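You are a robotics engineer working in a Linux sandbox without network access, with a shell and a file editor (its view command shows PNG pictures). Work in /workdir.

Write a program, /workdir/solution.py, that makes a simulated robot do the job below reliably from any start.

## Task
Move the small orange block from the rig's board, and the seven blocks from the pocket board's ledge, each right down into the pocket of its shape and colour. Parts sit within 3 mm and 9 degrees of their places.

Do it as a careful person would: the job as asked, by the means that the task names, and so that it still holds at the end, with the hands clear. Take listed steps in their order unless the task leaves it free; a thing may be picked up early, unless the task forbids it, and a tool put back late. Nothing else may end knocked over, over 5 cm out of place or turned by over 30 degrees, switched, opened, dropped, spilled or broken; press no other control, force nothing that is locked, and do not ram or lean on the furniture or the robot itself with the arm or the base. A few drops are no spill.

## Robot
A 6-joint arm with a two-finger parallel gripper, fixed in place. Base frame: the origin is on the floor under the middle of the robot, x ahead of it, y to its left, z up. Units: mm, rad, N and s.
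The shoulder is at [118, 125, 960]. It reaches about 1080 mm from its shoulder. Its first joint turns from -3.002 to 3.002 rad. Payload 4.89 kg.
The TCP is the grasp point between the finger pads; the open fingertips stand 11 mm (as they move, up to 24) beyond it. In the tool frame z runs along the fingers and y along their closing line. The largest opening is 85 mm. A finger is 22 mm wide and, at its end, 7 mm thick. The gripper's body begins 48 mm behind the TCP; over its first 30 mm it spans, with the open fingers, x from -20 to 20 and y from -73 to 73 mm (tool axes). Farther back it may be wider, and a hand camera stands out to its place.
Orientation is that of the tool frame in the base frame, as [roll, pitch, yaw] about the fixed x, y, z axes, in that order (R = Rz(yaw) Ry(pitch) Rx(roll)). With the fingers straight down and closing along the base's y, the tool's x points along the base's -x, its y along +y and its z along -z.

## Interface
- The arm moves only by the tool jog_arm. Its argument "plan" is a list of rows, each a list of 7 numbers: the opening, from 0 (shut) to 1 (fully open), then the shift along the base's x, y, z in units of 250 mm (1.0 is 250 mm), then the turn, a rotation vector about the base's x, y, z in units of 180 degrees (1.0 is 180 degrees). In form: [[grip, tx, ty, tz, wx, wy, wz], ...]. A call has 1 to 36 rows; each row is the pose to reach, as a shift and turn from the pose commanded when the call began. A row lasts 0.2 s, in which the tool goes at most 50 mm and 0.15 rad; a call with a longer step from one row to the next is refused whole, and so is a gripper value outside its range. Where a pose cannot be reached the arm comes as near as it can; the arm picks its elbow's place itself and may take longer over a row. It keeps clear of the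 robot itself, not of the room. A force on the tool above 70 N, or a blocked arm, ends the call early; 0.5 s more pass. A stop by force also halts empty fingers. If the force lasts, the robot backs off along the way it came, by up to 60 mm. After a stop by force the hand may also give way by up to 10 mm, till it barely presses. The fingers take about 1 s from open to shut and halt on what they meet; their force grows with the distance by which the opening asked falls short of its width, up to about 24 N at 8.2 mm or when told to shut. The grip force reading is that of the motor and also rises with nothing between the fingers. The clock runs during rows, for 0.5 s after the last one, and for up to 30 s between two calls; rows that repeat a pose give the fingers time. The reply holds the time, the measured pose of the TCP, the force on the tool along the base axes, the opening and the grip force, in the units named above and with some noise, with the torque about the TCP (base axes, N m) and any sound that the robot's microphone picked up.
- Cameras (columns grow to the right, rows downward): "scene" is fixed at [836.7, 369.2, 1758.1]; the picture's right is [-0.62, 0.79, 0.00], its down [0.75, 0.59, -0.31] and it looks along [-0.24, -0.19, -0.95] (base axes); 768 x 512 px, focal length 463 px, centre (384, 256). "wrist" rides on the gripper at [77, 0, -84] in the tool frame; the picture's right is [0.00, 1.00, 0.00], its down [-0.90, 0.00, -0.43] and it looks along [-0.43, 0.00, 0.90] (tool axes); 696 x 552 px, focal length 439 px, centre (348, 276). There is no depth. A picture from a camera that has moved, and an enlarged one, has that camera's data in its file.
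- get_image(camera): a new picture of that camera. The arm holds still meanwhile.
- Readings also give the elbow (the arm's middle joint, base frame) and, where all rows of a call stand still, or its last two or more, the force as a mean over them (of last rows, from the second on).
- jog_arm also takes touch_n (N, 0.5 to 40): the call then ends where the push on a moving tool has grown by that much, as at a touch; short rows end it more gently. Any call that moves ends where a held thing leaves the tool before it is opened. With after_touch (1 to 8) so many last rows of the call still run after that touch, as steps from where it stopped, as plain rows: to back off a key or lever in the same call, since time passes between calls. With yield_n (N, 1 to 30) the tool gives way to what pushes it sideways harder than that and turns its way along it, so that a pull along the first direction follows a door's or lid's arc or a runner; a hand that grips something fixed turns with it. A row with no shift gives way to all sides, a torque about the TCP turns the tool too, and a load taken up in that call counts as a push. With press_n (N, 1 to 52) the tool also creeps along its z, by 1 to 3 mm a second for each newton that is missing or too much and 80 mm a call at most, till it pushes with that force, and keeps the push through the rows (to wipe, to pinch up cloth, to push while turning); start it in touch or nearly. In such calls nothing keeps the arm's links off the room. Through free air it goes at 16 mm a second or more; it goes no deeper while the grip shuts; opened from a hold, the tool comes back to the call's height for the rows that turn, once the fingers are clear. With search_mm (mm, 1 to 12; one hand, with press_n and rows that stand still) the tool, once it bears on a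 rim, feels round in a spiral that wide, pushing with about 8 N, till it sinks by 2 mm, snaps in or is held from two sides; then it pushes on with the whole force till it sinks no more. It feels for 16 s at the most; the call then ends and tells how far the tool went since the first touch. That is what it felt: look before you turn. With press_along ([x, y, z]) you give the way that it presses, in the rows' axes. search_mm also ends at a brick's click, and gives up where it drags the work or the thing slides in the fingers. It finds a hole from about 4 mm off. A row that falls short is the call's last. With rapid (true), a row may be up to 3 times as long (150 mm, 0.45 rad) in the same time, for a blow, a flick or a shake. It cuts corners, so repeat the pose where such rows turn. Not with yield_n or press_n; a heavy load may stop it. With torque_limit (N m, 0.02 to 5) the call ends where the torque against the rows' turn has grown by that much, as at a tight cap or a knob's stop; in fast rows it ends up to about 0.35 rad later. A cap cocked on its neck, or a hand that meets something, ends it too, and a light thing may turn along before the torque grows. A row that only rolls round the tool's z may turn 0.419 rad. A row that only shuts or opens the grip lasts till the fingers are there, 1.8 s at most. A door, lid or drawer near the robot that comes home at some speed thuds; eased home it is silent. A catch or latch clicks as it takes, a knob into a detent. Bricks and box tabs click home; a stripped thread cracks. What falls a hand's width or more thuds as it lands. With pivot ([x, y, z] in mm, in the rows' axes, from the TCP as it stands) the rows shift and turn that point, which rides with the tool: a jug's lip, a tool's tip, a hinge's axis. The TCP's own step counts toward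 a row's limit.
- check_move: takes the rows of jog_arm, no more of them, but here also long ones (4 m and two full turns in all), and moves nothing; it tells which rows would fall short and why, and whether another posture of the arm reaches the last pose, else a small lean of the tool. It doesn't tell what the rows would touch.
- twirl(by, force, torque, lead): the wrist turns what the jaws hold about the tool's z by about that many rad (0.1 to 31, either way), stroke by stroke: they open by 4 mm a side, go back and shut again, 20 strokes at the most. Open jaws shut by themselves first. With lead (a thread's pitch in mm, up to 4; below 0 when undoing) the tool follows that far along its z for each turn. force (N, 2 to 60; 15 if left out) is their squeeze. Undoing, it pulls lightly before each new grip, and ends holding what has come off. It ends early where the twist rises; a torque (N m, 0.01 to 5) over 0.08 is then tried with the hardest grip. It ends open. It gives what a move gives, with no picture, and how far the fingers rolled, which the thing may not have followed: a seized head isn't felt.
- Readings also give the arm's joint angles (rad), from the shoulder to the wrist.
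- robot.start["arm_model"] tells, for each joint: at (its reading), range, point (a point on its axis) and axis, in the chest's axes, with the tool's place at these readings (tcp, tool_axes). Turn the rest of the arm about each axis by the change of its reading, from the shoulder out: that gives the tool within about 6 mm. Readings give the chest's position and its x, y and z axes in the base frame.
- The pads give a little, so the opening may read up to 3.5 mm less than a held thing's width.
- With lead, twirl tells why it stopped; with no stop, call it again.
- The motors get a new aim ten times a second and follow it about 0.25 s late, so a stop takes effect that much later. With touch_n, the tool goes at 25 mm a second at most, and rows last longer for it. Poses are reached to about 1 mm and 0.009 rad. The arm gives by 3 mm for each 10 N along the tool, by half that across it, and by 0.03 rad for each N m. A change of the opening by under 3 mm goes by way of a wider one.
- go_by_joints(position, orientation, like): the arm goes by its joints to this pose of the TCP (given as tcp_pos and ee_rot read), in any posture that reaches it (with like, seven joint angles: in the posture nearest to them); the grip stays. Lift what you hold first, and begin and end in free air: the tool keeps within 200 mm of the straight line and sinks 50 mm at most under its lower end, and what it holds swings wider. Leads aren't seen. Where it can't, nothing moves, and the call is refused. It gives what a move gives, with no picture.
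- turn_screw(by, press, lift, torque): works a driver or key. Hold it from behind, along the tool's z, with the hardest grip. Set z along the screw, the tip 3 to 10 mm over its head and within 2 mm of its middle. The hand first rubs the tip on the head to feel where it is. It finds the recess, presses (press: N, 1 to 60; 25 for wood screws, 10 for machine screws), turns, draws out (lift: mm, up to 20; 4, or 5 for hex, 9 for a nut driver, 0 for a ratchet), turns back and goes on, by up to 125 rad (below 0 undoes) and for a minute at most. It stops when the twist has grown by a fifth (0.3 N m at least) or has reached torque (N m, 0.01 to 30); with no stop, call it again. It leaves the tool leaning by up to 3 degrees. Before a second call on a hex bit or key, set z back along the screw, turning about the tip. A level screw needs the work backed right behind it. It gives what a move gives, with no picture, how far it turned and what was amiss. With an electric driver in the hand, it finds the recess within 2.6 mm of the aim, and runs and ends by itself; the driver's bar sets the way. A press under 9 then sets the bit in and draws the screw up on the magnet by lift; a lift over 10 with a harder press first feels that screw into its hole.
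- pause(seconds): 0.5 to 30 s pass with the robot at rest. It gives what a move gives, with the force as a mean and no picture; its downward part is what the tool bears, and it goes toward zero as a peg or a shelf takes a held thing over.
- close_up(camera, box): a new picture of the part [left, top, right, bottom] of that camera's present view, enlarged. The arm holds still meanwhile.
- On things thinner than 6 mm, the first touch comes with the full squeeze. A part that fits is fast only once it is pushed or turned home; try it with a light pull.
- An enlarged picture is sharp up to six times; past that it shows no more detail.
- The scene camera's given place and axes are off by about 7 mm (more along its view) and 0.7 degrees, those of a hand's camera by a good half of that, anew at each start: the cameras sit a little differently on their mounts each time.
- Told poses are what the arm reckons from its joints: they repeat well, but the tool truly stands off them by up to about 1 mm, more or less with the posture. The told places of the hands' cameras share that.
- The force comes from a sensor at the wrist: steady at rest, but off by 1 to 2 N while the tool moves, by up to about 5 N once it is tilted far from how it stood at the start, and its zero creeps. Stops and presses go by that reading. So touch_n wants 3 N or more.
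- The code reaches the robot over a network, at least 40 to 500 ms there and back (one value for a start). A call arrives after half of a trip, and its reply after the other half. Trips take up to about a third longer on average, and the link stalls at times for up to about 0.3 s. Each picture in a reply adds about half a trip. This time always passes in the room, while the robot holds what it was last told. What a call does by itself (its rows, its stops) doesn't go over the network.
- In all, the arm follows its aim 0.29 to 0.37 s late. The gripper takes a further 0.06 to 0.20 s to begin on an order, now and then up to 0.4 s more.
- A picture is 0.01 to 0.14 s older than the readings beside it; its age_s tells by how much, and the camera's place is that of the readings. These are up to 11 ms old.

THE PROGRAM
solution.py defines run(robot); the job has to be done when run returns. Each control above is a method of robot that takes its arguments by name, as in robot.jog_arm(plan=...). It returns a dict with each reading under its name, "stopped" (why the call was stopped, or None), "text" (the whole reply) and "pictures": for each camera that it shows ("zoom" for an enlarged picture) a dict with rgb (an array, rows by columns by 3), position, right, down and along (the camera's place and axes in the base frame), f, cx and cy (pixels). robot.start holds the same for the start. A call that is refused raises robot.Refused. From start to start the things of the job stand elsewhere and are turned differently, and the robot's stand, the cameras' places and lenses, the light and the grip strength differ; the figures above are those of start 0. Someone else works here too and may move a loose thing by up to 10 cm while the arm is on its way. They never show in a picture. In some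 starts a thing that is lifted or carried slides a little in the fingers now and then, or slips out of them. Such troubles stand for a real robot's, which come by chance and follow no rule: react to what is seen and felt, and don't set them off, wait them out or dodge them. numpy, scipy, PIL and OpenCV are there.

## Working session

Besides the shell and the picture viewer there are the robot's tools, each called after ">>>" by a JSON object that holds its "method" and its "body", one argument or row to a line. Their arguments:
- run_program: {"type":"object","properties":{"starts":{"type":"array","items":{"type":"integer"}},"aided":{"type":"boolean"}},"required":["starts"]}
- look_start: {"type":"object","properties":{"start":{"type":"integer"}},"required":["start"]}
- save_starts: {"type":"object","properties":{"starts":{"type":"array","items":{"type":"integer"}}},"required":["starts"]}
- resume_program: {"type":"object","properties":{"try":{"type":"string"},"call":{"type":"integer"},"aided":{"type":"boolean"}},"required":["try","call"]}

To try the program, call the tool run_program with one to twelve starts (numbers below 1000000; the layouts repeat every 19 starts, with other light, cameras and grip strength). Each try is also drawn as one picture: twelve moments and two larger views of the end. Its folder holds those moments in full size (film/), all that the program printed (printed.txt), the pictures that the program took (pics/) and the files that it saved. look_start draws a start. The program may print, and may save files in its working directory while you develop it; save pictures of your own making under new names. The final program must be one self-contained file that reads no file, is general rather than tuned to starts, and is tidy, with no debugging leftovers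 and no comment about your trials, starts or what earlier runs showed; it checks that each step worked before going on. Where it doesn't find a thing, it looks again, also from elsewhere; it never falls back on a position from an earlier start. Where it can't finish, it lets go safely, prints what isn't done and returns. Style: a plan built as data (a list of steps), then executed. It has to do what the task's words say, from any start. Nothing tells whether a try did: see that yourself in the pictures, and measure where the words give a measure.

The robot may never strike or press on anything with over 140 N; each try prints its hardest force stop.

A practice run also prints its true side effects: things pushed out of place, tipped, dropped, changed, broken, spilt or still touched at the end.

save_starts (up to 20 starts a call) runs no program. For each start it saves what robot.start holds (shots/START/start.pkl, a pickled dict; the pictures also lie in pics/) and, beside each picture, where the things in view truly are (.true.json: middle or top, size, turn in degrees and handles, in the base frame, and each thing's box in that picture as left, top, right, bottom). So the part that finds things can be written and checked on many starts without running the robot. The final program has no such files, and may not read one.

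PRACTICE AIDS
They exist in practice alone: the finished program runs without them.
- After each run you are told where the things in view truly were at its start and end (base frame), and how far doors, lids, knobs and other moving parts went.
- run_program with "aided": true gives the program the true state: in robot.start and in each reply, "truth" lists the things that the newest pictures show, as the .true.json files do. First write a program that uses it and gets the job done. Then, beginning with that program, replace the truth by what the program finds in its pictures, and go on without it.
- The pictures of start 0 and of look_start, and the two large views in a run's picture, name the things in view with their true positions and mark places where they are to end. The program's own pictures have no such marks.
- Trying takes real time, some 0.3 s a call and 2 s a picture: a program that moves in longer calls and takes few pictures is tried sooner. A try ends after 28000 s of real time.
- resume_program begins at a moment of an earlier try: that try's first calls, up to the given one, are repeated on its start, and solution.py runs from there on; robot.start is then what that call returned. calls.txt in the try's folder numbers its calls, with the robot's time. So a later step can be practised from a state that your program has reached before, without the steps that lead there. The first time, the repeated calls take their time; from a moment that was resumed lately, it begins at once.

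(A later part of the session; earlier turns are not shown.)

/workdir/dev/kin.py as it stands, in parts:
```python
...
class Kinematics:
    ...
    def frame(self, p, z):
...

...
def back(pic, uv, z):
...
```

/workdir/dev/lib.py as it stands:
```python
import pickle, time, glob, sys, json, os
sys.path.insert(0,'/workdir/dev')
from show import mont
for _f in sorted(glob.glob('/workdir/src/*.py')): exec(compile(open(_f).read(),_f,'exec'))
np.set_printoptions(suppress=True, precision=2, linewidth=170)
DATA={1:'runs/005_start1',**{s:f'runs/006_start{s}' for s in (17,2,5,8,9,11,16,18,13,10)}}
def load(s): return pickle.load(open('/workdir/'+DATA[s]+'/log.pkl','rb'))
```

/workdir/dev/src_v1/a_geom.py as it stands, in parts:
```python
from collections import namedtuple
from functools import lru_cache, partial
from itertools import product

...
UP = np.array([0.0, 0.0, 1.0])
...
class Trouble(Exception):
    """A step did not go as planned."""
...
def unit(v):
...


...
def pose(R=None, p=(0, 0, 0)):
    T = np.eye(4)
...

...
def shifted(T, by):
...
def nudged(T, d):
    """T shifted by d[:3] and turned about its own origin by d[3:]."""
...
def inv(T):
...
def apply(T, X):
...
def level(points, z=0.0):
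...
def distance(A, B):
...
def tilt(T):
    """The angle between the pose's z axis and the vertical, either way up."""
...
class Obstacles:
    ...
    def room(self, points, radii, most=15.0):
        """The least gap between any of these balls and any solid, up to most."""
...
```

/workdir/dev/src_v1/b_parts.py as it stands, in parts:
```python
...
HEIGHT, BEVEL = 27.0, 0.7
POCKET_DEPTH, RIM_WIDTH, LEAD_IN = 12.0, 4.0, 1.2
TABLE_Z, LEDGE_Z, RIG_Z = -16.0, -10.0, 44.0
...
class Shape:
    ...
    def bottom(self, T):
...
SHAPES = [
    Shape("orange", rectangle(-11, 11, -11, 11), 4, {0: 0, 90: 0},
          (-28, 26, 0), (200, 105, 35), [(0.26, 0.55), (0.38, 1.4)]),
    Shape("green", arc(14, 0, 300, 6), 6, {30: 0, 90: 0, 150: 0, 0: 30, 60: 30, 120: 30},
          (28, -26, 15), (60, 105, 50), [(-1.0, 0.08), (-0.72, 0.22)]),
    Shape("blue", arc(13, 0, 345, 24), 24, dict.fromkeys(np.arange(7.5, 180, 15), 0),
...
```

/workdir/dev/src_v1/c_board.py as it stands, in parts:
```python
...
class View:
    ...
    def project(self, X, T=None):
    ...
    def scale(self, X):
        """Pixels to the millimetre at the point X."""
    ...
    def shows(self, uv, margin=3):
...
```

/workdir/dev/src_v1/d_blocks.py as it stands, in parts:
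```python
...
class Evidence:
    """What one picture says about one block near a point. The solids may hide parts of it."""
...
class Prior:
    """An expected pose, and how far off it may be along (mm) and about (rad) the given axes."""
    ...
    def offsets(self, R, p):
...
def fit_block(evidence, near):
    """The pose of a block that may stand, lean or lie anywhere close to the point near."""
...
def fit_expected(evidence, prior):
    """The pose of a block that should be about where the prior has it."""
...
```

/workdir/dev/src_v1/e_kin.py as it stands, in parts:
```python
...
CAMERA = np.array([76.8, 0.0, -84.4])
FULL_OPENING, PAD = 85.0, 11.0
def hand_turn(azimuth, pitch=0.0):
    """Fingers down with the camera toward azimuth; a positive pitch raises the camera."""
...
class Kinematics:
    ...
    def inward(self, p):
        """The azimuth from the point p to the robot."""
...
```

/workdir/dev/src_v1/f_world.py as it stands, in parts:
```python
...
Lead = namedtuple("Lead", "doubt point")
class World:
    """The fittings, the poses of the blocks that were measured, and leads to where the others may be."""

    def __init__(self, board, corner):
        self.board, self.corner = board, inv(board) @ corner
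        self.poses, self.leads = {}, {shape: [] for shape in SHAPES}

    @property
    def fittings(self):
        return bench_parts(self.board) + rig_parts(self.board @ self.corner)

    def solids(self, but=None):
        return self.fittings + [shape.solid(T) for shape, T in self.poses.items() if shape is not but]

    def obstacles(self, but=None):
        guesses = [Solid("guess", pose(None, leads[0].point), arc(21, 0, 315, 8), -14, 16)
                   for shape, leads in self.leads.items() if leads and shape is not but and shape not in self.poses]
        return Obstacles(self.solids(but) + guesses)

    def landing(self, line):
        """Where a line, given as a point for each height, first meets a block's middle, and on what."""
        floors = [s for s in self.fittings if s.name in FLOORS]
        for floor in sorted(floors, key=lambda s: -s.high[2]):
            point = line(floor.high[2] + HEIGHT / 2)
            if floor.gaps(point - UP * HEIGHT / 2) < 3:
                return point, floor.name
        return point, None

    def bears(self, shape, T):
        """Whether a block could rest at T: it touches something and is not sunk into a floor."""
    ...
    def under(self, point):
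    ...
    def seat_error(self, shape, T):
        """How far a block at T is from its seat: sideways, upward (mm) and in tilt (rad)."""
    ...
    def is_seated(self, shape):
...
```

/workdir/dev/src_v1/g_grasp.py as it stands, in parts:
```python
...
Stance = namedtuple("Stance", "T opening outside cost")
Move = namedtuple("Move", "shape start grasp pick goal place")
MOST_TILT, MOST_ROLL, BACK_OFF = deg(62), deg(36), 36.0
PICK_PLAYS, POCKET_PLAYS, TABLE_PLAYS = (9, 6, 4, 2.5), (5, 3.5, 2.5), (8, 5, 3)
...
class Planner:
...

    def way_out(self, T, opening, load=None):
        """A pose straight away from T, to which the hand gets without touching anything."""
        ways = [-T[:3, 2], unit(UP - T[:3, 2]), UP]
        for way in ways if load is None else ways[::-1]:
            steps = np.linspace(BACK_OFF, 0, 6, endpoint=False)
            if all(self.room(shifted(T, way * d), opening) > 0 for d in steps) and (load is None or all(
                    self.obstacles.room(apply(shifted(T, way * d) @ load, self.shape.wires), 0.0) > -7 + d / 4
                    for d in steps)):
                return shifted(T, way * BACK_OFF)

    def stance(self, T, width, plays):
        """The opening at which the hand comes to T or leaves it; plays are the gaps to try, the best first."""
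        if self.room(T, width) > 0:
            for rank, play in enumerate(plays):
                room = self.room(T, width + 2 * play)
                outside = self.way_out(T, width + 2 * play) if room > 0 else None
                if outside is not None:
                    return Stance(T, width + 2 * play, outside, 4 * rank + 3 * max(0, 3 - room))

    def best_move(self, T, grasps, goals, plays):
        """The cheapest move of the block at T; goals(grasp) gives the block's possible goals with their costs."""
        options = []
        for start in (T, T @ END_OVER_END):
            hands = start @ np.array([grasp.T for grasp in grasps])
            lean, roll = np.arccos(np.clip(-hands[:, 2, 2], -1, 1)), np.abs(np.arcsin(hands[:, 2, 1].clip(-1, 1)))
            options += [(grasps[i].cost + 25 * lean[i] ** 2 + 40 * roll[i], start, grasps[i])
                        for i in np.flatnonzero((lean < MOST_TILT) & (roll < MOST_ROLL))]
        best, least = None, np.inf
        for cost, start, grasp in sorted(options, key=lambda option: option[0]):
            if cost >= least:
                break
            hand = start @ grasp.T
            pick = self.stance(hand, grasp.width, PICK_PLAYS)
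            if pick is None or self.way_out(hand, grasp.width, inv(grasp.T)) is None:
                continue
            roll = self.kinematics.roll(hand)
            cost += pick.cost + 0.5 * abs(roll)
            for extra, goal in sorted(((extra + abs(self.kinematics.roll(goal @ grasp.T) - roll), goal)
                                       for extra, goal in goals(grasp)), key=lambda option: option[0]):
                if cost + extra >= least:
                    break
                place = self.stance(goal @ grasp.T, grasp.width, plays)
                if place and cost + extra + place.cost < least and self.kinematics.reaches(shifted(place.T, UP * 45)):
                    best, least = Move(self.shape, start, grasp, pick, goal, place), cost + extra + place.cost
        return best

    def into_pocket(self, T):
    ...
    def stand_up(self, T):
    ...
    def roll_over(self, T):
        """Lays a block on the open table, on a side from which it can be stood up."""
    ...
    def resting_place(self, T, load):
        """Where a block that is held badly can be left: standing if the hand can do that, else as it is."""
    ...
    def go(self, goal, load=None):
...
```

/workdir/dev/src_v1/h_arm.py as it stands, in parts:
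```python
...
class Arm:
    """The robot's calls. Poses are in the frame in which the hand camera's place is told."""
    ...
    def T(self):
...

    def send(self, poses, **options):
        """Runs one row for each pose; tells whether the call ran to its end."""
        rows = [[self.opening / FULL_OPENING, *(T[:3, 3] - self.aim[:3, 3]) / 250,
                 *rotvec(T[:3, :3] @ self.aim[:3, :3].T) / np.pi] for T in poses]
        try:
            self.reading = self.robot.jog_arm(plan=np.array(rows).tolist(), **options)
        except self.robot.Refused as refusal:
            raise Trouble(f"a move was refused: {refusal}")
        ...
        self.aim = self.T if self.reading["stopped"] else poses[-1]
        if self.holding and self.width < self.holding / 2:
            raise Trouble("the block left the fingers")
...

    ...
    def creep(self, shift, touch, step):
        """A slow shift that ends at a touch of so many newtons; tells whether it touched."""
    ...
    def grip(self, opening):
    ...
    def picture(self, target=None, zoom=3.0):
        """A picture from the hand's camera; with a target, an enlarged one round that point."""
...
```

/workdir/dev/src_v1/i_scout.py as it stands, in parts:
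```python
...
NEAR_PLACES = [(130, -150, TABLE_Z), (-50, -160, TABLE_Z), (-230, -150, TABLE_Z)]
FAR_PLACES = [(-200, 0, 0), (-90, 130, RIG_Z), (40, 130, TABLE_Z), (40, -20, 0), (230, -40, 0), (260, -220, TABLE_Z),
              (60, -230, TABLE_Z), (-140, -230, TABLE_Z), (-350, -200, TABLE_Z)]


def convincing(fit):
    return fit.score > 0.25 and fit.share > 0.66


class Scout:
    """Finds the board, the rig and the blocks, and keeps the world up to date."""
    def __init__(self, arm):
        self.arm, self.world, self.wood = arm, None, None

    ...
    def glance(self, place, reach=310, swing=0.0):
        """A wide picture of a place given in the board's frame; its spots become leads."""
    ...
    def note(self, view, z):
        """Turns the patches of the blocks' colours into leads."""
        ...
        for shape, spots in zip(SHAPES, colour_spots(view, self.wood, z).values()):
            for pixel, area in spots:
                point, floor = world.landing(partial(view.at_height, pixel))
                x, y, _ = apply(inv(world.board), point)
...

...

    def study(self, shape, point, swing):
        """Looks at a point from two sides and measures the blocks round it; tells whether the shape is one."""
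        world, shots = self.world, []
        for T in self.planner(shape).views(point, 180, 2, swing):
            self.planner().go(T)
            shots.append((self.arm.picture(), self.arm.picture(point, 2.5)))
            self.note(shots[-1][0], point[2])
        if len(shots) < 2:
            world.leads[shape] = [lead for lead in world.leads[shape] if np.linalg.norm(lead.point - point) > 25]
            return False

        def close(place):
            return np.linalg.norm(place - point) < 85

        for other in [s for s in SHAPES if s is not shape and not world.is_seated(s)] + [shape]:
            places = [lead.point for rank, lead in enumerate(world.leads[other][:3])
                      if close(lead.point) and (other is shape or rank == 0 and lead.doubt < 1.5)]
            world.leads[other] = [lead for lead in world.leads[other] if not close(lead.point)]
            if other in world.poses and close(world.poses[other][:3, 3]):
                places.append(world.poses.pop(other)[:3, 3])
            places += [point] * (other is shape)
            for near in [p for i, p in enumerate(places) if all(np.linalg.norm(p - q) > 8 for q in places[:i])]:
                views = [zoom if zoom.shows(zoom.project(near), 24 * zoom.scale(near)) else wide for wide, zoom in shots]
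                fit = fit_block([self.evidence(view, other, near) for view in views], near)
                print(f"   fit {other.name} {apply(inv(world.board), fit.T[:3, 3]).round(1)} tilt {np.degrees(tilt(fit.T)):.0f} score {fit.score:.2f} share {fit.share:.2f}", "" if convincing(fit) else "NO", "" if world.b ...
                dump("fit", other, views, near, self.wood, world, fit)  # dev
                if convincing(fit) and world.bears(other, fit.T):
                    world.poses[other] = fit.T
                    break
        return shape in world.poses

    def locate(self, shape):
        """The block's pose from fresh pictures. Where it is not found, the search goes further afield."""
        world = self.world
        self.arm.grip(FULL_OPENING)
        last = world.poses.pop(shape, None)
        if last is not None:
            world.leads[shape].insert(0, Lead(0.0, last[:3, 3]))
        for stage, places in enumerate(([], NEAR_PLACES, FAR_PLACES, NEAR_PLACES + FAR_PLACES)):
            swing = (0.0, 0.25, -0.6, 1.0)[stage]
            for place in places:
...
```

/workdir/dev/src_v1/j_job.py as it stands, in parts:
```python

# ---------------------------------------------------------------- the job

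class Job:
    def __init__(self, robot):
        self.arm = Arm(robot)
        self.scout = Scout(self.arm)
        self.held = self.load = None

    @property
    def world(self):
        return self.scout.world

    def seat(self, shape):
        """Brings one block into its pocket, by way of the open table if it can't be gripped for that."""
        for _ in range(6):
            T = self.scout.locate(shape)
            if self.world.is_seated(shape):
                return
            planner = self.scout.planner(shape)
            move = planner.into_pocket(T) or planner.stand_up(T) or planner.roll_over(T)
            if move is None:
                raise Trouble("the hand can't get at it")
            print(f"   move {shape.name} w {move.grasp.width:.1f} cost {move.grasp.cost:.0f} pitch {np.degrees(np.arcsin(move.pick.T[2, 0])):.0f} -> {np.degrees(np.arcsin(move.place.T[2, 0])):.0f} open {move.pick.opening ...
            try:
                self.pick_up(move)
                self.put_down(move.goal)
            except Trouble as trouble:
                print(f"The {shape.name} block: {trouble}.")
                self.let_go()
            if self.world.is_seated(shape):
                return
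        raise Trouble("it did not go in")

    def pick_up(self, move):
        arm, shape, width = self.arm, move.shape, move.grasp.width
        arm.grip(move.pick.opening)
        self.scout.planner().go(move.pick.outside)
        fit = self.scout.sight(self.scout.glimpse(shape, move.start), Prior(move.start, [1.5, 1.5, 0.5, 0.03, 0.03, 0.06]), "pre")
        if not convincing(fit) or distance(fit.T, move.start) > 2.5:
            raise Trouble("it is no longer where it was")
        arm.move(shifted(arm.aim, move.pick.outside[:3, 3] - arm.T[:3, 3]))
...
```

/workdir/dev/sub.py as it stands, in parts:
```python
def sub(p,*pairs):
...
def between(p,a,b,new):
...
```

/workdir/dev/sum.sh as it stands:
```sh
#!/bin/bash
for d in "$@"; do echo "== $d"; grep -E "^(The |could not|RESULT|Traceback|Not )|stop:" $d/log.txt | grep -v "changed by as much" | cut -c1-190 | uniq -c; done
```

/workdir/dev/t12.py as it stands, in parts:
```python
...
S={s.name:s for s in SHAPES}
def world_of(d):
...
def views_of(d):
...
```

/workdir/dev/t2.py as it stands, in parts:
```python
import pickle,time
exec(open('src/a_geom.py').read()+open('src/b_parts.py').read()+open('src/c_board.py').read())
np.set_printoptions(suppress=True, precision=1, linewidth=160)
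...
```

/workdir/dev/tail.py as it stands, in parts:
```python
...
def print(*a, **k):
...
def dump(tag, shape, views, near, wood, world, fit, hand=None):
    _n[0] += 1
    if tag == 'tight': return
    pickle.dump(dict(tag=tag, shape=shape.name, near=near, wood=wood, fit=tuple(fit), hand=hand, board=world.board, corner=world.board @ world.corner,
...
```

View /workdir/runs/010_start17/film.png

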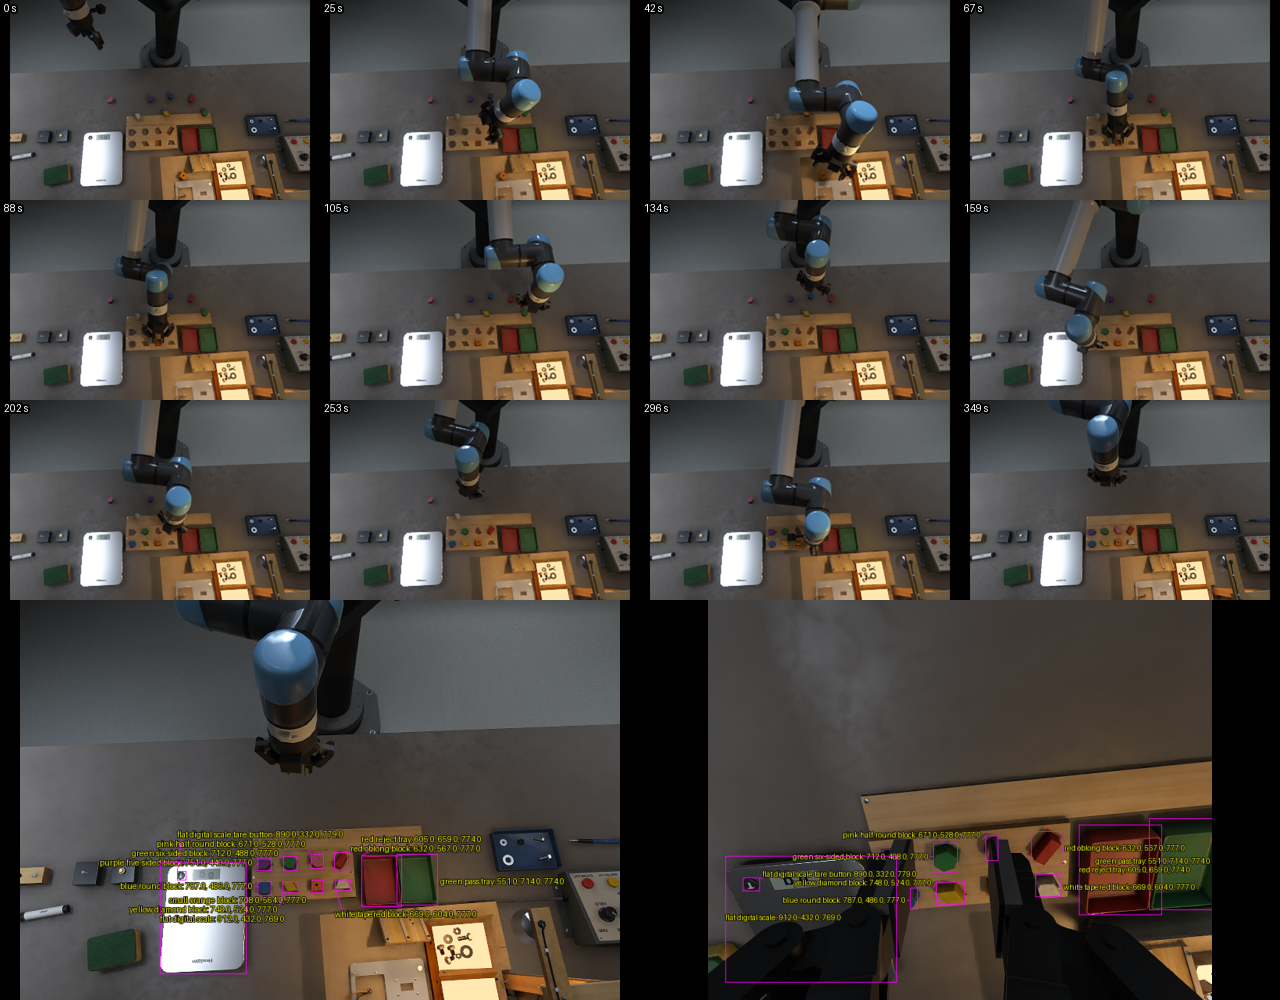

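```bash
cd /workdir && cat > dev/t15.py <<'EOF'
from t12 import *
ims=[]
for f in sorted(glob.glob('/workdir/runs/010_*/d*_fit_*.pkl')):
    d=pickle.load(open(f,'rb')); T=d['fit'][0]
    if (tilt(T)>1 and d['fit'][1]>.3) or (d['shape']=='orange' and len(ims)<4):
        for v in views_of(d):
            c=v.project(T[:3,3]); r=26*v.scale(T[:3,3])
            M=np.array([[150/r,0,150-c[0]*150/r],[0,150/r,150-c[1]*150/r]])
            ims.append(cv2.warpAffine(v.rgb,M,(300,300),flags=cv2.INTER_CUBIC))
print(len(ims)); ims=ims[:12]
while len(ims)%4: ims.append(ims[0]*0)
im=np.vstack([np.hstack(ims[i:i+4]) for i in range(0,len(ims),4)])
cv2.imwrite('/workdir/dev/v.png',((im/255.)**.75*255).astype(np.uint8)[...,::-1])
EOF
cd dev && python t15.py; cd ..; python - <<'EOF'
import json,glob
for s in (5,8,11,16,18):
    for t in json.load(open(f'shots/{s}/pics/000_scene.true.json'))['things']:
        if t['tilt']: print(s,t)
EOF
```

```text
10
5 {'name': 'purple five-sided block', 'centre': [682.0, 383.0, 770.0], 'size': [22.0, 28.0, 27.0], 'yaw': 108.0, 'tilt': 90, 'foot_top_z': [752.0, 788.0], 'box': [419, 305, 440, 327]}
5 {'name': 'pink half-round block', 'centre': [746.0, 310.0, 770.0], 'size': [30.0, 20.0, 27.0], 'yaw': 136.0, 'tilt': 90, 'foot_top_z': [756.0, 785.0], 'box': [443, 374, 470, 403]}
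8 {'name': 'white tapered block', 'centre': [685.0, 238.0, 771.0], 'size': [32.0, 18.0, 27.0], 'yaw': 127.0, 'tilt': 90, 'foot_top_z': [753.0, 789.0], 'box': [295, 241, 312, 259]}Traceback (most recent call last):
  File "<stdin>", line 4, in <module>
KeyError: 'tilt'
```

View /workdir/dev/v.png

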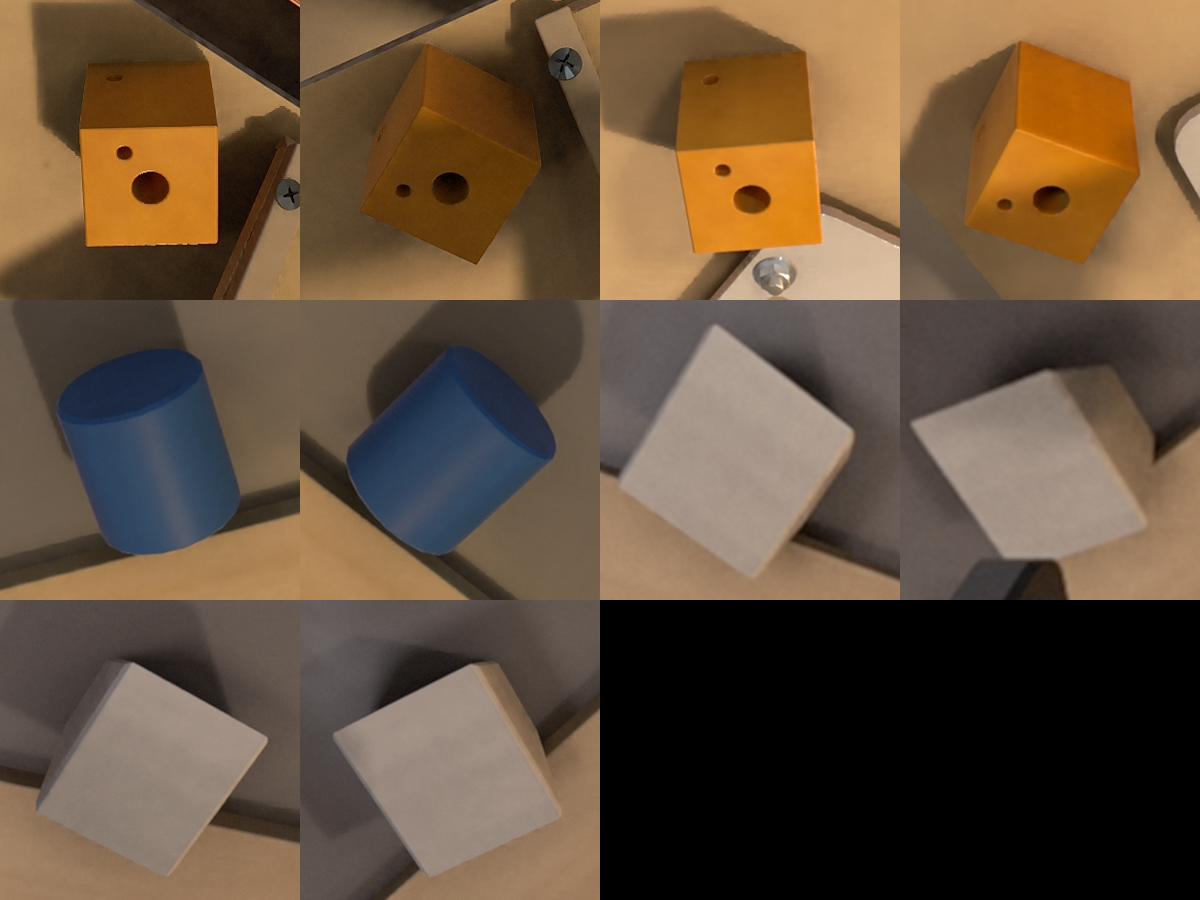

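```bash
cd /workdir && cat > dev/t16.py <<'EOF'
from t12 import *
res={}
rng=np.random.default_rng(1)
for run in sys.argv[1:]:
    for f in sorted(glob.glob(run+'/d*_pre_*.pkl')+glob.glob(run+'/d*_seat_*.pkl')):
        d=pickle.load(open(f,'rb')); W=world_of(d); sh=S[d['shape']]; v=views_of(d)[0]; E=d['near']
        res.setdefault((d['tag'],'true',sh.name=='white'),[]).append(d['fit'][1:])
        if d['tag']=='pre':
            for dist in (7,30):
                a=rng.uniform(0,6.28); E2=nudged(E,[dist*np.cos(a),dist*np.sin(a),0,0,0,0])
                fit=fit_expected([Evidence(v,sh,E2[:3,3],d['wood'],W.solids(sh))],Prior(E2,[1.5,1.5,.5,.03,.03,.06]))
                if distance(fit.T,E2)<2.5: res.setdefault(('pre',dist,sh.name=='white'),[]).append(fit[1:])
        else:
            for o in SHAPES:
                E2=W.board@o.seat
                if o is not sh and not W.is_seated(o) and v.shows(v.project(E2[:3,3]),100):
                    fit=fit_expected([Evidence(v,o,E2[:3,3],d['wood'],W.solids(o))],Prior(E2,[.4,.4,3,.03,.03,.03]))
                    if abs(W.seat_error(o,fit.T)[1])<1.6: res.setdefault(('seat','empty',o.name=='white'),[]).append(fit[1:])
for k,r in sorted(res.items(),key=str):
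    r=np.array(r); print(k,len(r),'score',np.percentile(r[:,0],[0,50,100]),'share',np.percentile(r[:,1],[0,50,100]))
EOF
cd dev && (python t16.py ../runs/010_start{2,9,10} > /tmp/a.txt & python t16.py ../runs/010_start{11,16,17} > /tmp/b.txt; wait; cat /tmp/a.txt /tmp/b.txt)
```

```text
('pre', 'true', False) 22 score [0.94 1.26 1.66] share [0.94 0.97 1.  ]
('pre', 'true', True) 3 score [0.84 0.92 1.06] share [0.91 0.94 0.98]
('pre', 30, False) 14 score [-1.25 -1.03 -0.17] share [0.   0.11 0.34]
('pre', 30, True) 3 score [-0.43 -0.39 -0.29] share [0.09 0.22 0.26]
('seat', 'true', False) 21 score [0.9  1.04 1.19] share [0.88 0.94 0.99]
('seat', 'true', True) 3 score [0.48 0.49 0.66] share [0.93 0.96 0.97]
('pre', 'true', False) 22 score [1.02 1.29 1.46] share [0.93 0.98 1.  ]
('pre', 'true', True) 4 score [0.93 0.97 1.51] share [0.96 0.97 0.97]
('pre', 30, False) 15 score [-1.25 -0.94 -0.7 ] share [0.04 0.1  0.38]
('pre', 30, True) 2 score [-0.38 -0.33 -0.28] share [0.15 0.17 0.2 ]
('seat', 'true', False) 21 score [0.64 0.99 1.2 ] share [0.92 0.96 0.99]
('seat', 'true', True) 3 score [0.35 0.47 0.54] share [0.88 0.95 0.96]
```

```bash
cd /workdir && cat > /tmp/ed.py <<'EOF'
exec(open('dev/sub.py').read())
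sub('src/a_geom.py',("from collections import namedtuple\n","from collections import namedtuple\nfrom contextlib import suppress\n"))
sub('src/h_arm.py',
 ('''    def send(self''','''    @property
    def holds(self):
        """Whether the fingers still stand on the block that they gripped."""
        return self.holding is not None and self.width > self.opening + 1.5

    def send(self'''),
 ("if self.holding and self.width < self.holding / 2:","if self.holding and not self.holds:"))
sub('src/f_world.py',
 ('''                   for shape, leads in self.leads.items() if leads and shape is not but and shape not in self.poses]''',
  '''                   for shape, leads in self.leads.items()
                   if leads and leads[0].doubt < 1.5 and shape is not but and shape not in self.poses]'''),
 ('''    def landing(self''','''    def lose(self, shape, point):
        """Forgets a block's pose; the search for it will begin at this point."""
        self.poses.pop(shape, None)
        self.leads[shape].insert(0, Lead(0.0, point))

    def landing(self'''))
sub('src/g_grasp.py',
 ('"shape start grasp pick goal place"','"shape start grasp pick goal place cost"'),
 ('''                    best, least = Move(self.shape, start, grasp, pick, goal, place), cost + extra + place.cost''',
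  '''                    least = cost + extra + place.cost
                    best = Move(self.shape, start, grasp, pick, goal, place, least)'''))
between('src/g_grasp.py','    def way_out','    def stance','''    def way_out(self, T, opening, load=None):
        """A pose straight away from T, to which the hand gets without touching anything."""
        def load_room(T):
            return np.inf if load is None else self.obstacles.room(apply(T @ load, self.shape.wires), 0.0)

        ways, sunk = [-T[:3, 2], unit(UP - T[:3, 2]), UP], load_room(T)
        for way in ways if load is None else ways[::-1]:
            if all(self.room(shifted(T, way * d), opening) > 0
                   and load_room(shifted(T, way * d)) > min(d / 4 - 7, sunk + d / 2)
                   for d in np.linspace(BACK_OFF, 0, 6, endpoint=False)):
                return shifted(T, way * BACK_OFF)

''')
sub('src/i_scout.py',
 ('''    return fit.score > 0.25 and fit.share > 0.66
''','''    """Whether a fit is good enough to say that a block was found."""
    return fit.score > 0.25 and fit.share > 0.66


def plausible(fit):
    """Whether a fit is good enough to say that a block is where it was expected."""
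    return fit.score > 0.05 and fit.share > 0.55
'''),
 ("self.arm, self.world, self.wood = arm, None, None","self.arm, self.world, self.wood, self.checked = arm, None, None, False"),
 ('''            for pixel, area in spots:
''','''            for pixel, area in spots if shape.tint or shape not in world.poses else []:
'''))
between('src/i_scout.py','    def study',None,'''    def study(self, shape, point, swing):
        """Looks at a point from two sides and measures the blocks round it; tells whether the shape is one."""
        def close(place, reach=85):
            return np.linalg.norm(place - point) < reach

        world, shots = self.world, []
        for T in self.planner(shape).views(point, 180, 2, swing):
            self.planner().go(T)
            shots.append((self.arm.picture(), self.arm.picture(point, 2.5)))
        if len(shots) < 2:
            world.leads[shape] = [lead for lead in world.leads[shape] if not close(lead.point, 25)]
            return False
        for leads in world.leads.values():
            leads[:] = [lead for lead in leads if not close(lead.point, 60)]
        for wide, _ in shots:
            self.note(wide, point[2])
        for other in [s for s in SHAPES if s is not shape and not world.is_seated(s)]:
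            places = [lead.point for lead in world.leads[other][:1] if close(lead.point) and lead.doubt < 1.5]
            if other in world.poses and close(world.poses[other][:3, 3]):
                last = world.poses.pop(other)[:3, 3]
                if not self.measure(other, places + [last], shots) and not places:
                    world.lose(other, last)
            else:
                self.measure(other, places, shots)
        places = [lead.point for lead in world.leads[shape] if close(lead.point)]
        world.leads[shape] = [lead for lead in world.leads[shape] if not close(lead.point)]
        return self.measure(shape, places[:3] + [point], shots)

    def measure(self, shape, places, shots):
        """Fits a block at one place after another in pairs of wide and enlarged pictures, until it is found."""
        world = self.world
        for near in [p for i, p in enumerate(places) if all(np.linalg.norm(p - q) > 8 for q in places[:i])]:
            views = [zoom if zoom.shows(zoom.project(near), 24 * zoom.scale(near)) else wide for wide, zoom in shots]
            fit = fit_block([self.evidence(view, shape, near) for view in views], near)
            print(f"   fit {shape.name} {apply(inv(world.board), fit.T[:3, 3]).round(1)} tilt {np.degrees(tilt(fit.T)):.0f} score {fit.score:.2f} share {fit.share:.2f}", "" if convincing(fit) else "NO", "" if world.bears(shape, fit.T) else "UNBORNE")  # dev
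            dump("fit", shape, views, near, self.wood, world, fit)  # dev
            if convincing(fit) and world.bears(shape, fit.T):
                world.poses[shape], world.leads[shape] = fit.T, []
                return True
        return False

    def locate(self, shape):
        """The block's pose from fresh pictures. Where it is not found, the search goes further afield."""
        world = self.world
        self.arm.grip(FULL_OPENING)
        if shape in world.poses:
            world.lose(shape, world.poses[shape][:3, 3])
        for stage, (places, swing) in enumerate(SEARCH_STAGES):
            for place in places:
                self.glance(place, swing=swing)
                if shape.tint and world.leads[shape] and world.leads[shape][0].doubt < 0.5:
                    break
            for _ in range(4):
                if world.leads[shape] and world.leads[shape][0].doubt < 1.5 + stage:
                    if self.study(shape, world.leads[shape][0].point, swing):
                        return world.poses[shape]
        raise Trouble("it was not found")

    def glimpse(self, shape, T):
        """The evidence in one enlarged picture, taken from where the hand is, of a block expected at T."""
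        return [self.evidence(self.arm.picture(T[:3, 3], 2.5), shape, T[:3, 3])]

    def check_pocket(self, shape, evidence):
        """Measures a block that should be in its pocket."""
        seat = self.world.board @ shape.seat
        fit = fit_expected(evidence, Prior(seat, [0.4, 0.4, 3, 0.03, 0.03, 0.03]))
        self.world.poses[shape] = fit.T
        print("      seat", shape.name, np.round(self.world.seat_error(shape, fit.T), 2), f"score {fit.score:.2f} share {fit.share:.2f}")  # dev
        if not plausible(fit):
            self.world.lose(shape, seat[:3, 3])

    def check_pockets(self):
        """Looks once more, from two sides, at all the blocks that were seated."""
        self.arm.grip(FULL_OPENING)
        for side in (-1, 1):
            shapes = [shape for shape in SHAPES if side * shape.seat[0, 3] > 0 and self.world.is_seated(shape)]
            point, views = apply(self.world.board, (56 * side, 0, 5)), []
            for T in self.planner().views(point, 210, 2) if shapes else []:
                self.planner().go(T)
                views.append(self.arm.picture(point, 2.0))
            for shape in shapes if views else []:
                seat = (self.world.board @ shape.seat)[:3, 3]
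                self.check_pocket(shape, [self.evidence(view, shape, seat) for view in views])
        self.checked = True
''')
sub('src/i_scout.py',('''(-350, -200, TABLE_Z)]
''','''(-350, -200, TABLE_Z)]
SEARCH_STAGES = [([], 0.0), (NEAR_PLACES, 0.25), (FAR_PLACES, -0.6), (NEAR_PLACES + FAR_PLACES, 1.0)]
'''))
open('src/j_job.py','w').write('''

# ---------------------------------------------------------------- the job

# How far a block may be from where it is expected: mm along, then rad about, the hand's upright axes.
WAITING = [1.5, 1.5, 0.5, 0.03, 0.03, 0.06]
GRIPPED = [0.6, 0.5, 0.4, 0.015, 0.025, 0.04]
SLID = [0.3, 0.5, 4, 0.015, 0.03, 0.04]
TWISTED = [4, 0.7, 5, 0.02, 0.3, 0.1]
AWKWARD = 45


def upright_axes(hand):
    """Axes with y along the fingers' closing line and z as nearly down as may be."""
    y = hand[:3, 1]
    z = unit(y * y[2] - UP)
    return np.column_stack([np.cross(y, z), y, z])


class Job:
    """Moves the blocks. While one is held, load is its pose in the tool's frame."""

    def __init__(self, robot):
        self.arm = Arm(robot)
        self.scout = Scout(self.arm)
        self.held = self.load = None

    @property
    def world(self):
        return self.scout.world

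    def is_seated(self, shape):
        return self.world is not None and self.world.is_seated(shape)

    def seat(self, shape, patient):
        """Brings a block into its pocket, if need be by way of the open table; if patient, only the easy way."""
        for _ in range(6):
            T = self.scout.locate(shape)
            if self.is_seated(shape):
                return
            planner = self.scout.planner(shape)
            move = planner.into_pocket(T)
            if patient and (move is None or move.cost > AWKWARD):
                raise Trouble("it is awkward to grip, so it waits till the others are out of the way")
            move = move or planner.stand_up(T) or planner.roll_over(T)
            if move is None:
                raise Trouble("the hand can't get at it")
            print(f"   move {shape.name} w {move.grasp.width:.1f} cost {move.grasp.cost:.0f} {move.cost:.0f} pitch {np.degrees(np.arcsin(move.pick.T[2, 0])):.0f} -> {np.degrees(np.arcsin(move.place.T[2, 0])):.0f} open {move.pick.opening:.0f} {move.place.opening:.0f} t={self.arm.reading['time_s']:.0f}")  # dev
            self.scout.checked = False
            try:
                self.pick_up(move)
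                self.put_down(move.goal)
            except Trouble as trouble:
                print(f"The {shape.name} block: {trouble}.")
                self.let_go()
            if self.is_seated(shape):
                return
        raise Trouble("it did not go in")

    def sight(self, evidence, expected, spread):
        prior = Prior(expected, spread, upright_axes(self.arm.T))
        fit = fit_expected(evidence, prior)
        tag = {id(WAITING): "pre", id(GRIPPED): "grip", id(SLID): "slid", id(TWISTED): "twist"}[id(spread)]  # dev
        print("      sight", tag, evidence[0].shape.name, (prior.offsets(fit.T[:3, :3], fit.T[:3, 3]).reshape(2, 3) @ upright_axes(self.arm.T) * [[1], [57.3]]).ravel().round(1), f"score {fit.score:.2f} share {fit.share:.2f}")  # dev
        dump(tag, evidence[0].shape, [evidence[0].view], prior.T, self.scout.wood, self.world, fit, self.arm.T)  # dev
        return fit

    def pick_up(self, move):
        arm, shape, width = self.arm, move.shape, move.grasp.width
        arm.grip(move.pick.opening)
        self.scout.planner().go(move.pick.outside)
        fit = self.sight(self.scout.glimpse(shape, move.start), move.start, WAITING)
        if not plausible(fit) or distance(fit.T, move.start) > 2.5:
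            raise Trouble("it is no longer where it was")
        arm.move(shifted(arm.aim, move.pick.outside[:3, 3] - arm.T[:3, 3]))
        arm.creep(move.pick.T[:3, 3] - arm.T[:3, 3], 6, 5.0)
        if distance(arm.T, move.pick.T) > 2.5:
            raise Trouble("the fingers met something on the way to it")
        arm.grip(width - 10)
        print("      grip", arm.width, round(width, 1), arm.reading["finger_force"], arm.reading["force"], (arm.T[:3, 3] - move.pick.T[:3, 3]).round(2))  # dev
        if not width - 5 < arm.width < width + 3:
            raise Trouble("the fingers did not close on it")
        load = inv(move.grasp.T)
        load[[0, 2], 3] = apply(inv(arm.T), move.start[:3, 3])[[0, 2]]
        evidence = self.scout.glimpse(shape, arm.T @ load)
        fit = self.sight(evidence, arm.T @ load, GRIPPED)
        if not plausible(fit):
            raise Trouble("it is not between the fingers as planned")
        arm.holding, self.held, self.load = width, shape, inv(arm.T) @ fit.T
        del self.world.poses[shape]
        outside = self.scout.planner(shape).way_out(move.pick.T, width, inv(move.grasp.T))
        if arm.creep(outside[:3, 3] - move.pick.T[:3, 3], 20, 5.0):
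            raise Trouble("it did not come up")

    def look_at_load(self):
        """Measures anew how the block sits between the fingers; gives how far its corners have moved."""
        arm, before = self.arm, self.load
        evidence = self.scout.glimpse(self.held, arm.T @ before)
        fit, twisted = [self.sight(evidence, arm.T @ before, spread) for spread in (SLID, TWISTED)]
        if twisted.score + twisted.share > fit.score + fit.share + 0.35 or not plausible(fit):
            fit = twisted
        if not plausible(fit):
            raise Trouble("it can't be made out between the fingers")
        self.load = inv(arm.T) @ fit.T
        return np.linalg.norm(apply(self.load, self.held.corners) - apply(before, self.held.corners), axis=1).max()

    def put_down(self, goal):
        """Lowers the held block to its goal, in its pocket or on the table, and lets it go."""
        arm, shape, planner = self.arm, self.held, self.scout.planner(self.held)
        sunk = POCKET_DEPTH if distance(goal, self.world.board @ shape.seat) < 1 else 0.0
        spare, plays, beyond, push = (3.0, POCKET_PLAYS, 3.0, 12) if sunk else (0.5, TABLE_PLAYS, 1.0, 4)
        foot = (0, 0, -HEIGHT / 2)

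        def hand_for(height):
            return shifted(goal, UP * height) @ inv(self.load)

        def height():
            return (arm.T @ self.load)[2, 3] - goal[2, 3]

        planner.go(hand_for(sunk + 28), self.load)
        self.look_at_load()
        for probe in (0.0, 0.0, 1.3, -1.3):
            for _ in range(3):
                place = planner.stance(hand_for(spare), arm.holding, plays)
                if place is None:
                    raise Trouble("it sits badly between the fingers")
                arm.move(hand_for(sunk + 4), 15.0)
                if self.look_at_load() < 1.5:
                    break
            mark = apply(goal, foot) + probe * unit(level(goal[:3, 3] - apply(arm.T, CAMERA)))
            for _ in range(2):
                off = level(mark - apply(arm.T @ self.load, foot))
                if np.linalg.norm(off) > 0.25:
                    arm.move(shifted(arm.aim, off))
            arm.creep(-UP * (height() + beyond), push, 1.5)
            print("      down off", off.round(2), "end", (apply(arm.T @ self.load, foot) - apply(goal, foot)).round(2), arm.reading["force"], "RIM" * int(height() >= 5))  # dev
            if height() < 5:
                break
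            arm.creep(UP * (sunk + 4 - height()), 20, 3.0)
        else:
            raise Trouble("it would not go down")
        self.held = None
        self.world.poses[shape] = goal
        arm.grip(place.opening)
        arm.move(shifted(arm.aim, place.outside[:3, 3] - place.T[:3, 3]), 12.0)
        if sunk:
            self.scout.check_pocket(shape, self.scout.glimpse(shape, goal))

    def let_go(self):
        """Sets down what is held, opens the hand and draws it back."""
        arm = self.arm
        if arm.holds:
            with suppress(Trouble):
                arm.creep(UP * 25, 20, 5.0)
                return self.put_down(self.scout.planner(self.held).resting_place(arm.T, self.load))
        if arm.holds:
            with suppress(Trouble):
                arm.creep(UP * (self.world.board[2, 3] + TABLE_Z - self.held.bottom(arm.T @ self.load) - 8), 4, 3.0)
        if self.held:
            self.world.lose(self.held, self.world.under((arm.T @ self.load)[:3, 3]))
        self.held = None
        arm.grip(max(arm.opening, arm.width + 8))
        outside = self.scout.planner().way_out(arm.T, arm.opening)
        arm.creep(UP * BACK_OFF if outside is None else outside[:3, 3] - arm.T[:3, 3], 15, 5.0)

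    def withdraw(self):
        board = self.world.board
        R = hand_turn(self.arm.kinematics.inward(board[:3, 3]))
        self.scout.planner().go(pose(R, apply(board, (0, -160, 220))))


Step = namedtuple("Step", "name action skip vital", defaults=(lambda: False, False))


def make_plan(job):
    """The steps in their order. The later rounds take up what the earlier ones have left."""
    scout = job.scout
    plan = [Step("find the pocket board", scout.find_board, vital=True),
            Step("measure the pocket board", scout.calibrate, vital=True),
            Step("look over the table", scout.survey),
            Step("find the rig", scout.find_rig)]
    plan += [Step(f"find the {shape.name} block", partial(scout.locate, shape)) for shape in SHAPES if not shape.tint]
    for patient in (True, False, False, False):
        plan += [Step(f"seat the {shape.name} block", partial(job.seat, shape, patient and shape.name != "orange"),
                      partial(job.is_seated, shape)) for shape in SHAPES]
        plan += [Step("check the pockets", scout.check_pockets, lambda: scout.checked)] * (not patient)
    return plan + [Step("take the hand away", job.withdraw)]


def run(robot):
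    job = Job(robot)
    for step in make_plan(job):
        if step.skip():
            continue
        try:
            step.action()
            print(f"Done: {step.name}.")
        except Trouble as trouble:
            print(f"Could not {step.name}: {trouble}.")
            if step.vital:
                break
    left = [shape.name for shape in SHAPES if not job.is_seated(shape)]
    print("Not in their pockets: " + ", ".join(left) + "." if left else "All the blocks are in their pockets.")
''')
sub('dev/tail.py',("if tag == 'tight': return","if tag == 'twist': return"))
open('dev/sum.sh','w').write('''#!/bin/bash
for d in "$@"; do echo "== $d"; grep -E "^(The |Could not|RESULT|Traceback|Not |DROP)|stop:|RIM| NO|UNBORNE" $d/log.txt | grep -v "changed by as much" | cut -c1-170 | uniq -c; done
''')
EOF
python /tmp/ed.py && dev/build.sh dev/tail.py && cd dev && python t11.py 5 13 2>&1 | tail -20
```

```text
1606 solution.py
start 5 [-49.  85.]
   orange into_pocket views 2 w22 cost 14 pick open 18 c0 pitch -10.0 roll 0 place open 10 c0 pitch -10.0 t 0.04 0.09
   red into_pocket views 2 w14 cost 6 pick open 18 c5 pitch 1.0 roll -0 place open 10 c4 pitch 0.0 t 0.12 0.13
   purple stand_up views 2 w28 cost 30 pick open 18 c1 pitch -43.0 roll 0 place open 16 c2 pitch 48.0 t 0.12 0.21
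   pink stand_up views 2 w30 cost 30 pick open 18 c0 pitch -43.0 roll 8 place open 16 c2 pitch 48.0 t 0.11 0.42
start 13 [-62.  93.]
   orange into_pocket views 2 w22 cost 14 pick open 18 c0 pitch 20.0 roll 1 place open 10 c6 pitch 20.0 t 0.09 0.10
   red into_pocket views 2 w14 cost 6 pick open 18 c0 pitch -1.0 roll -0 place open 10 c4 pitch 0.0 t 0.11 0.01
   pink into_pocket views 2 w20 cost 6 pick open 18 c3 pitch -1.0 roll 0 place open 10 c4 pitch 0.0 t 0.12 0.02
```

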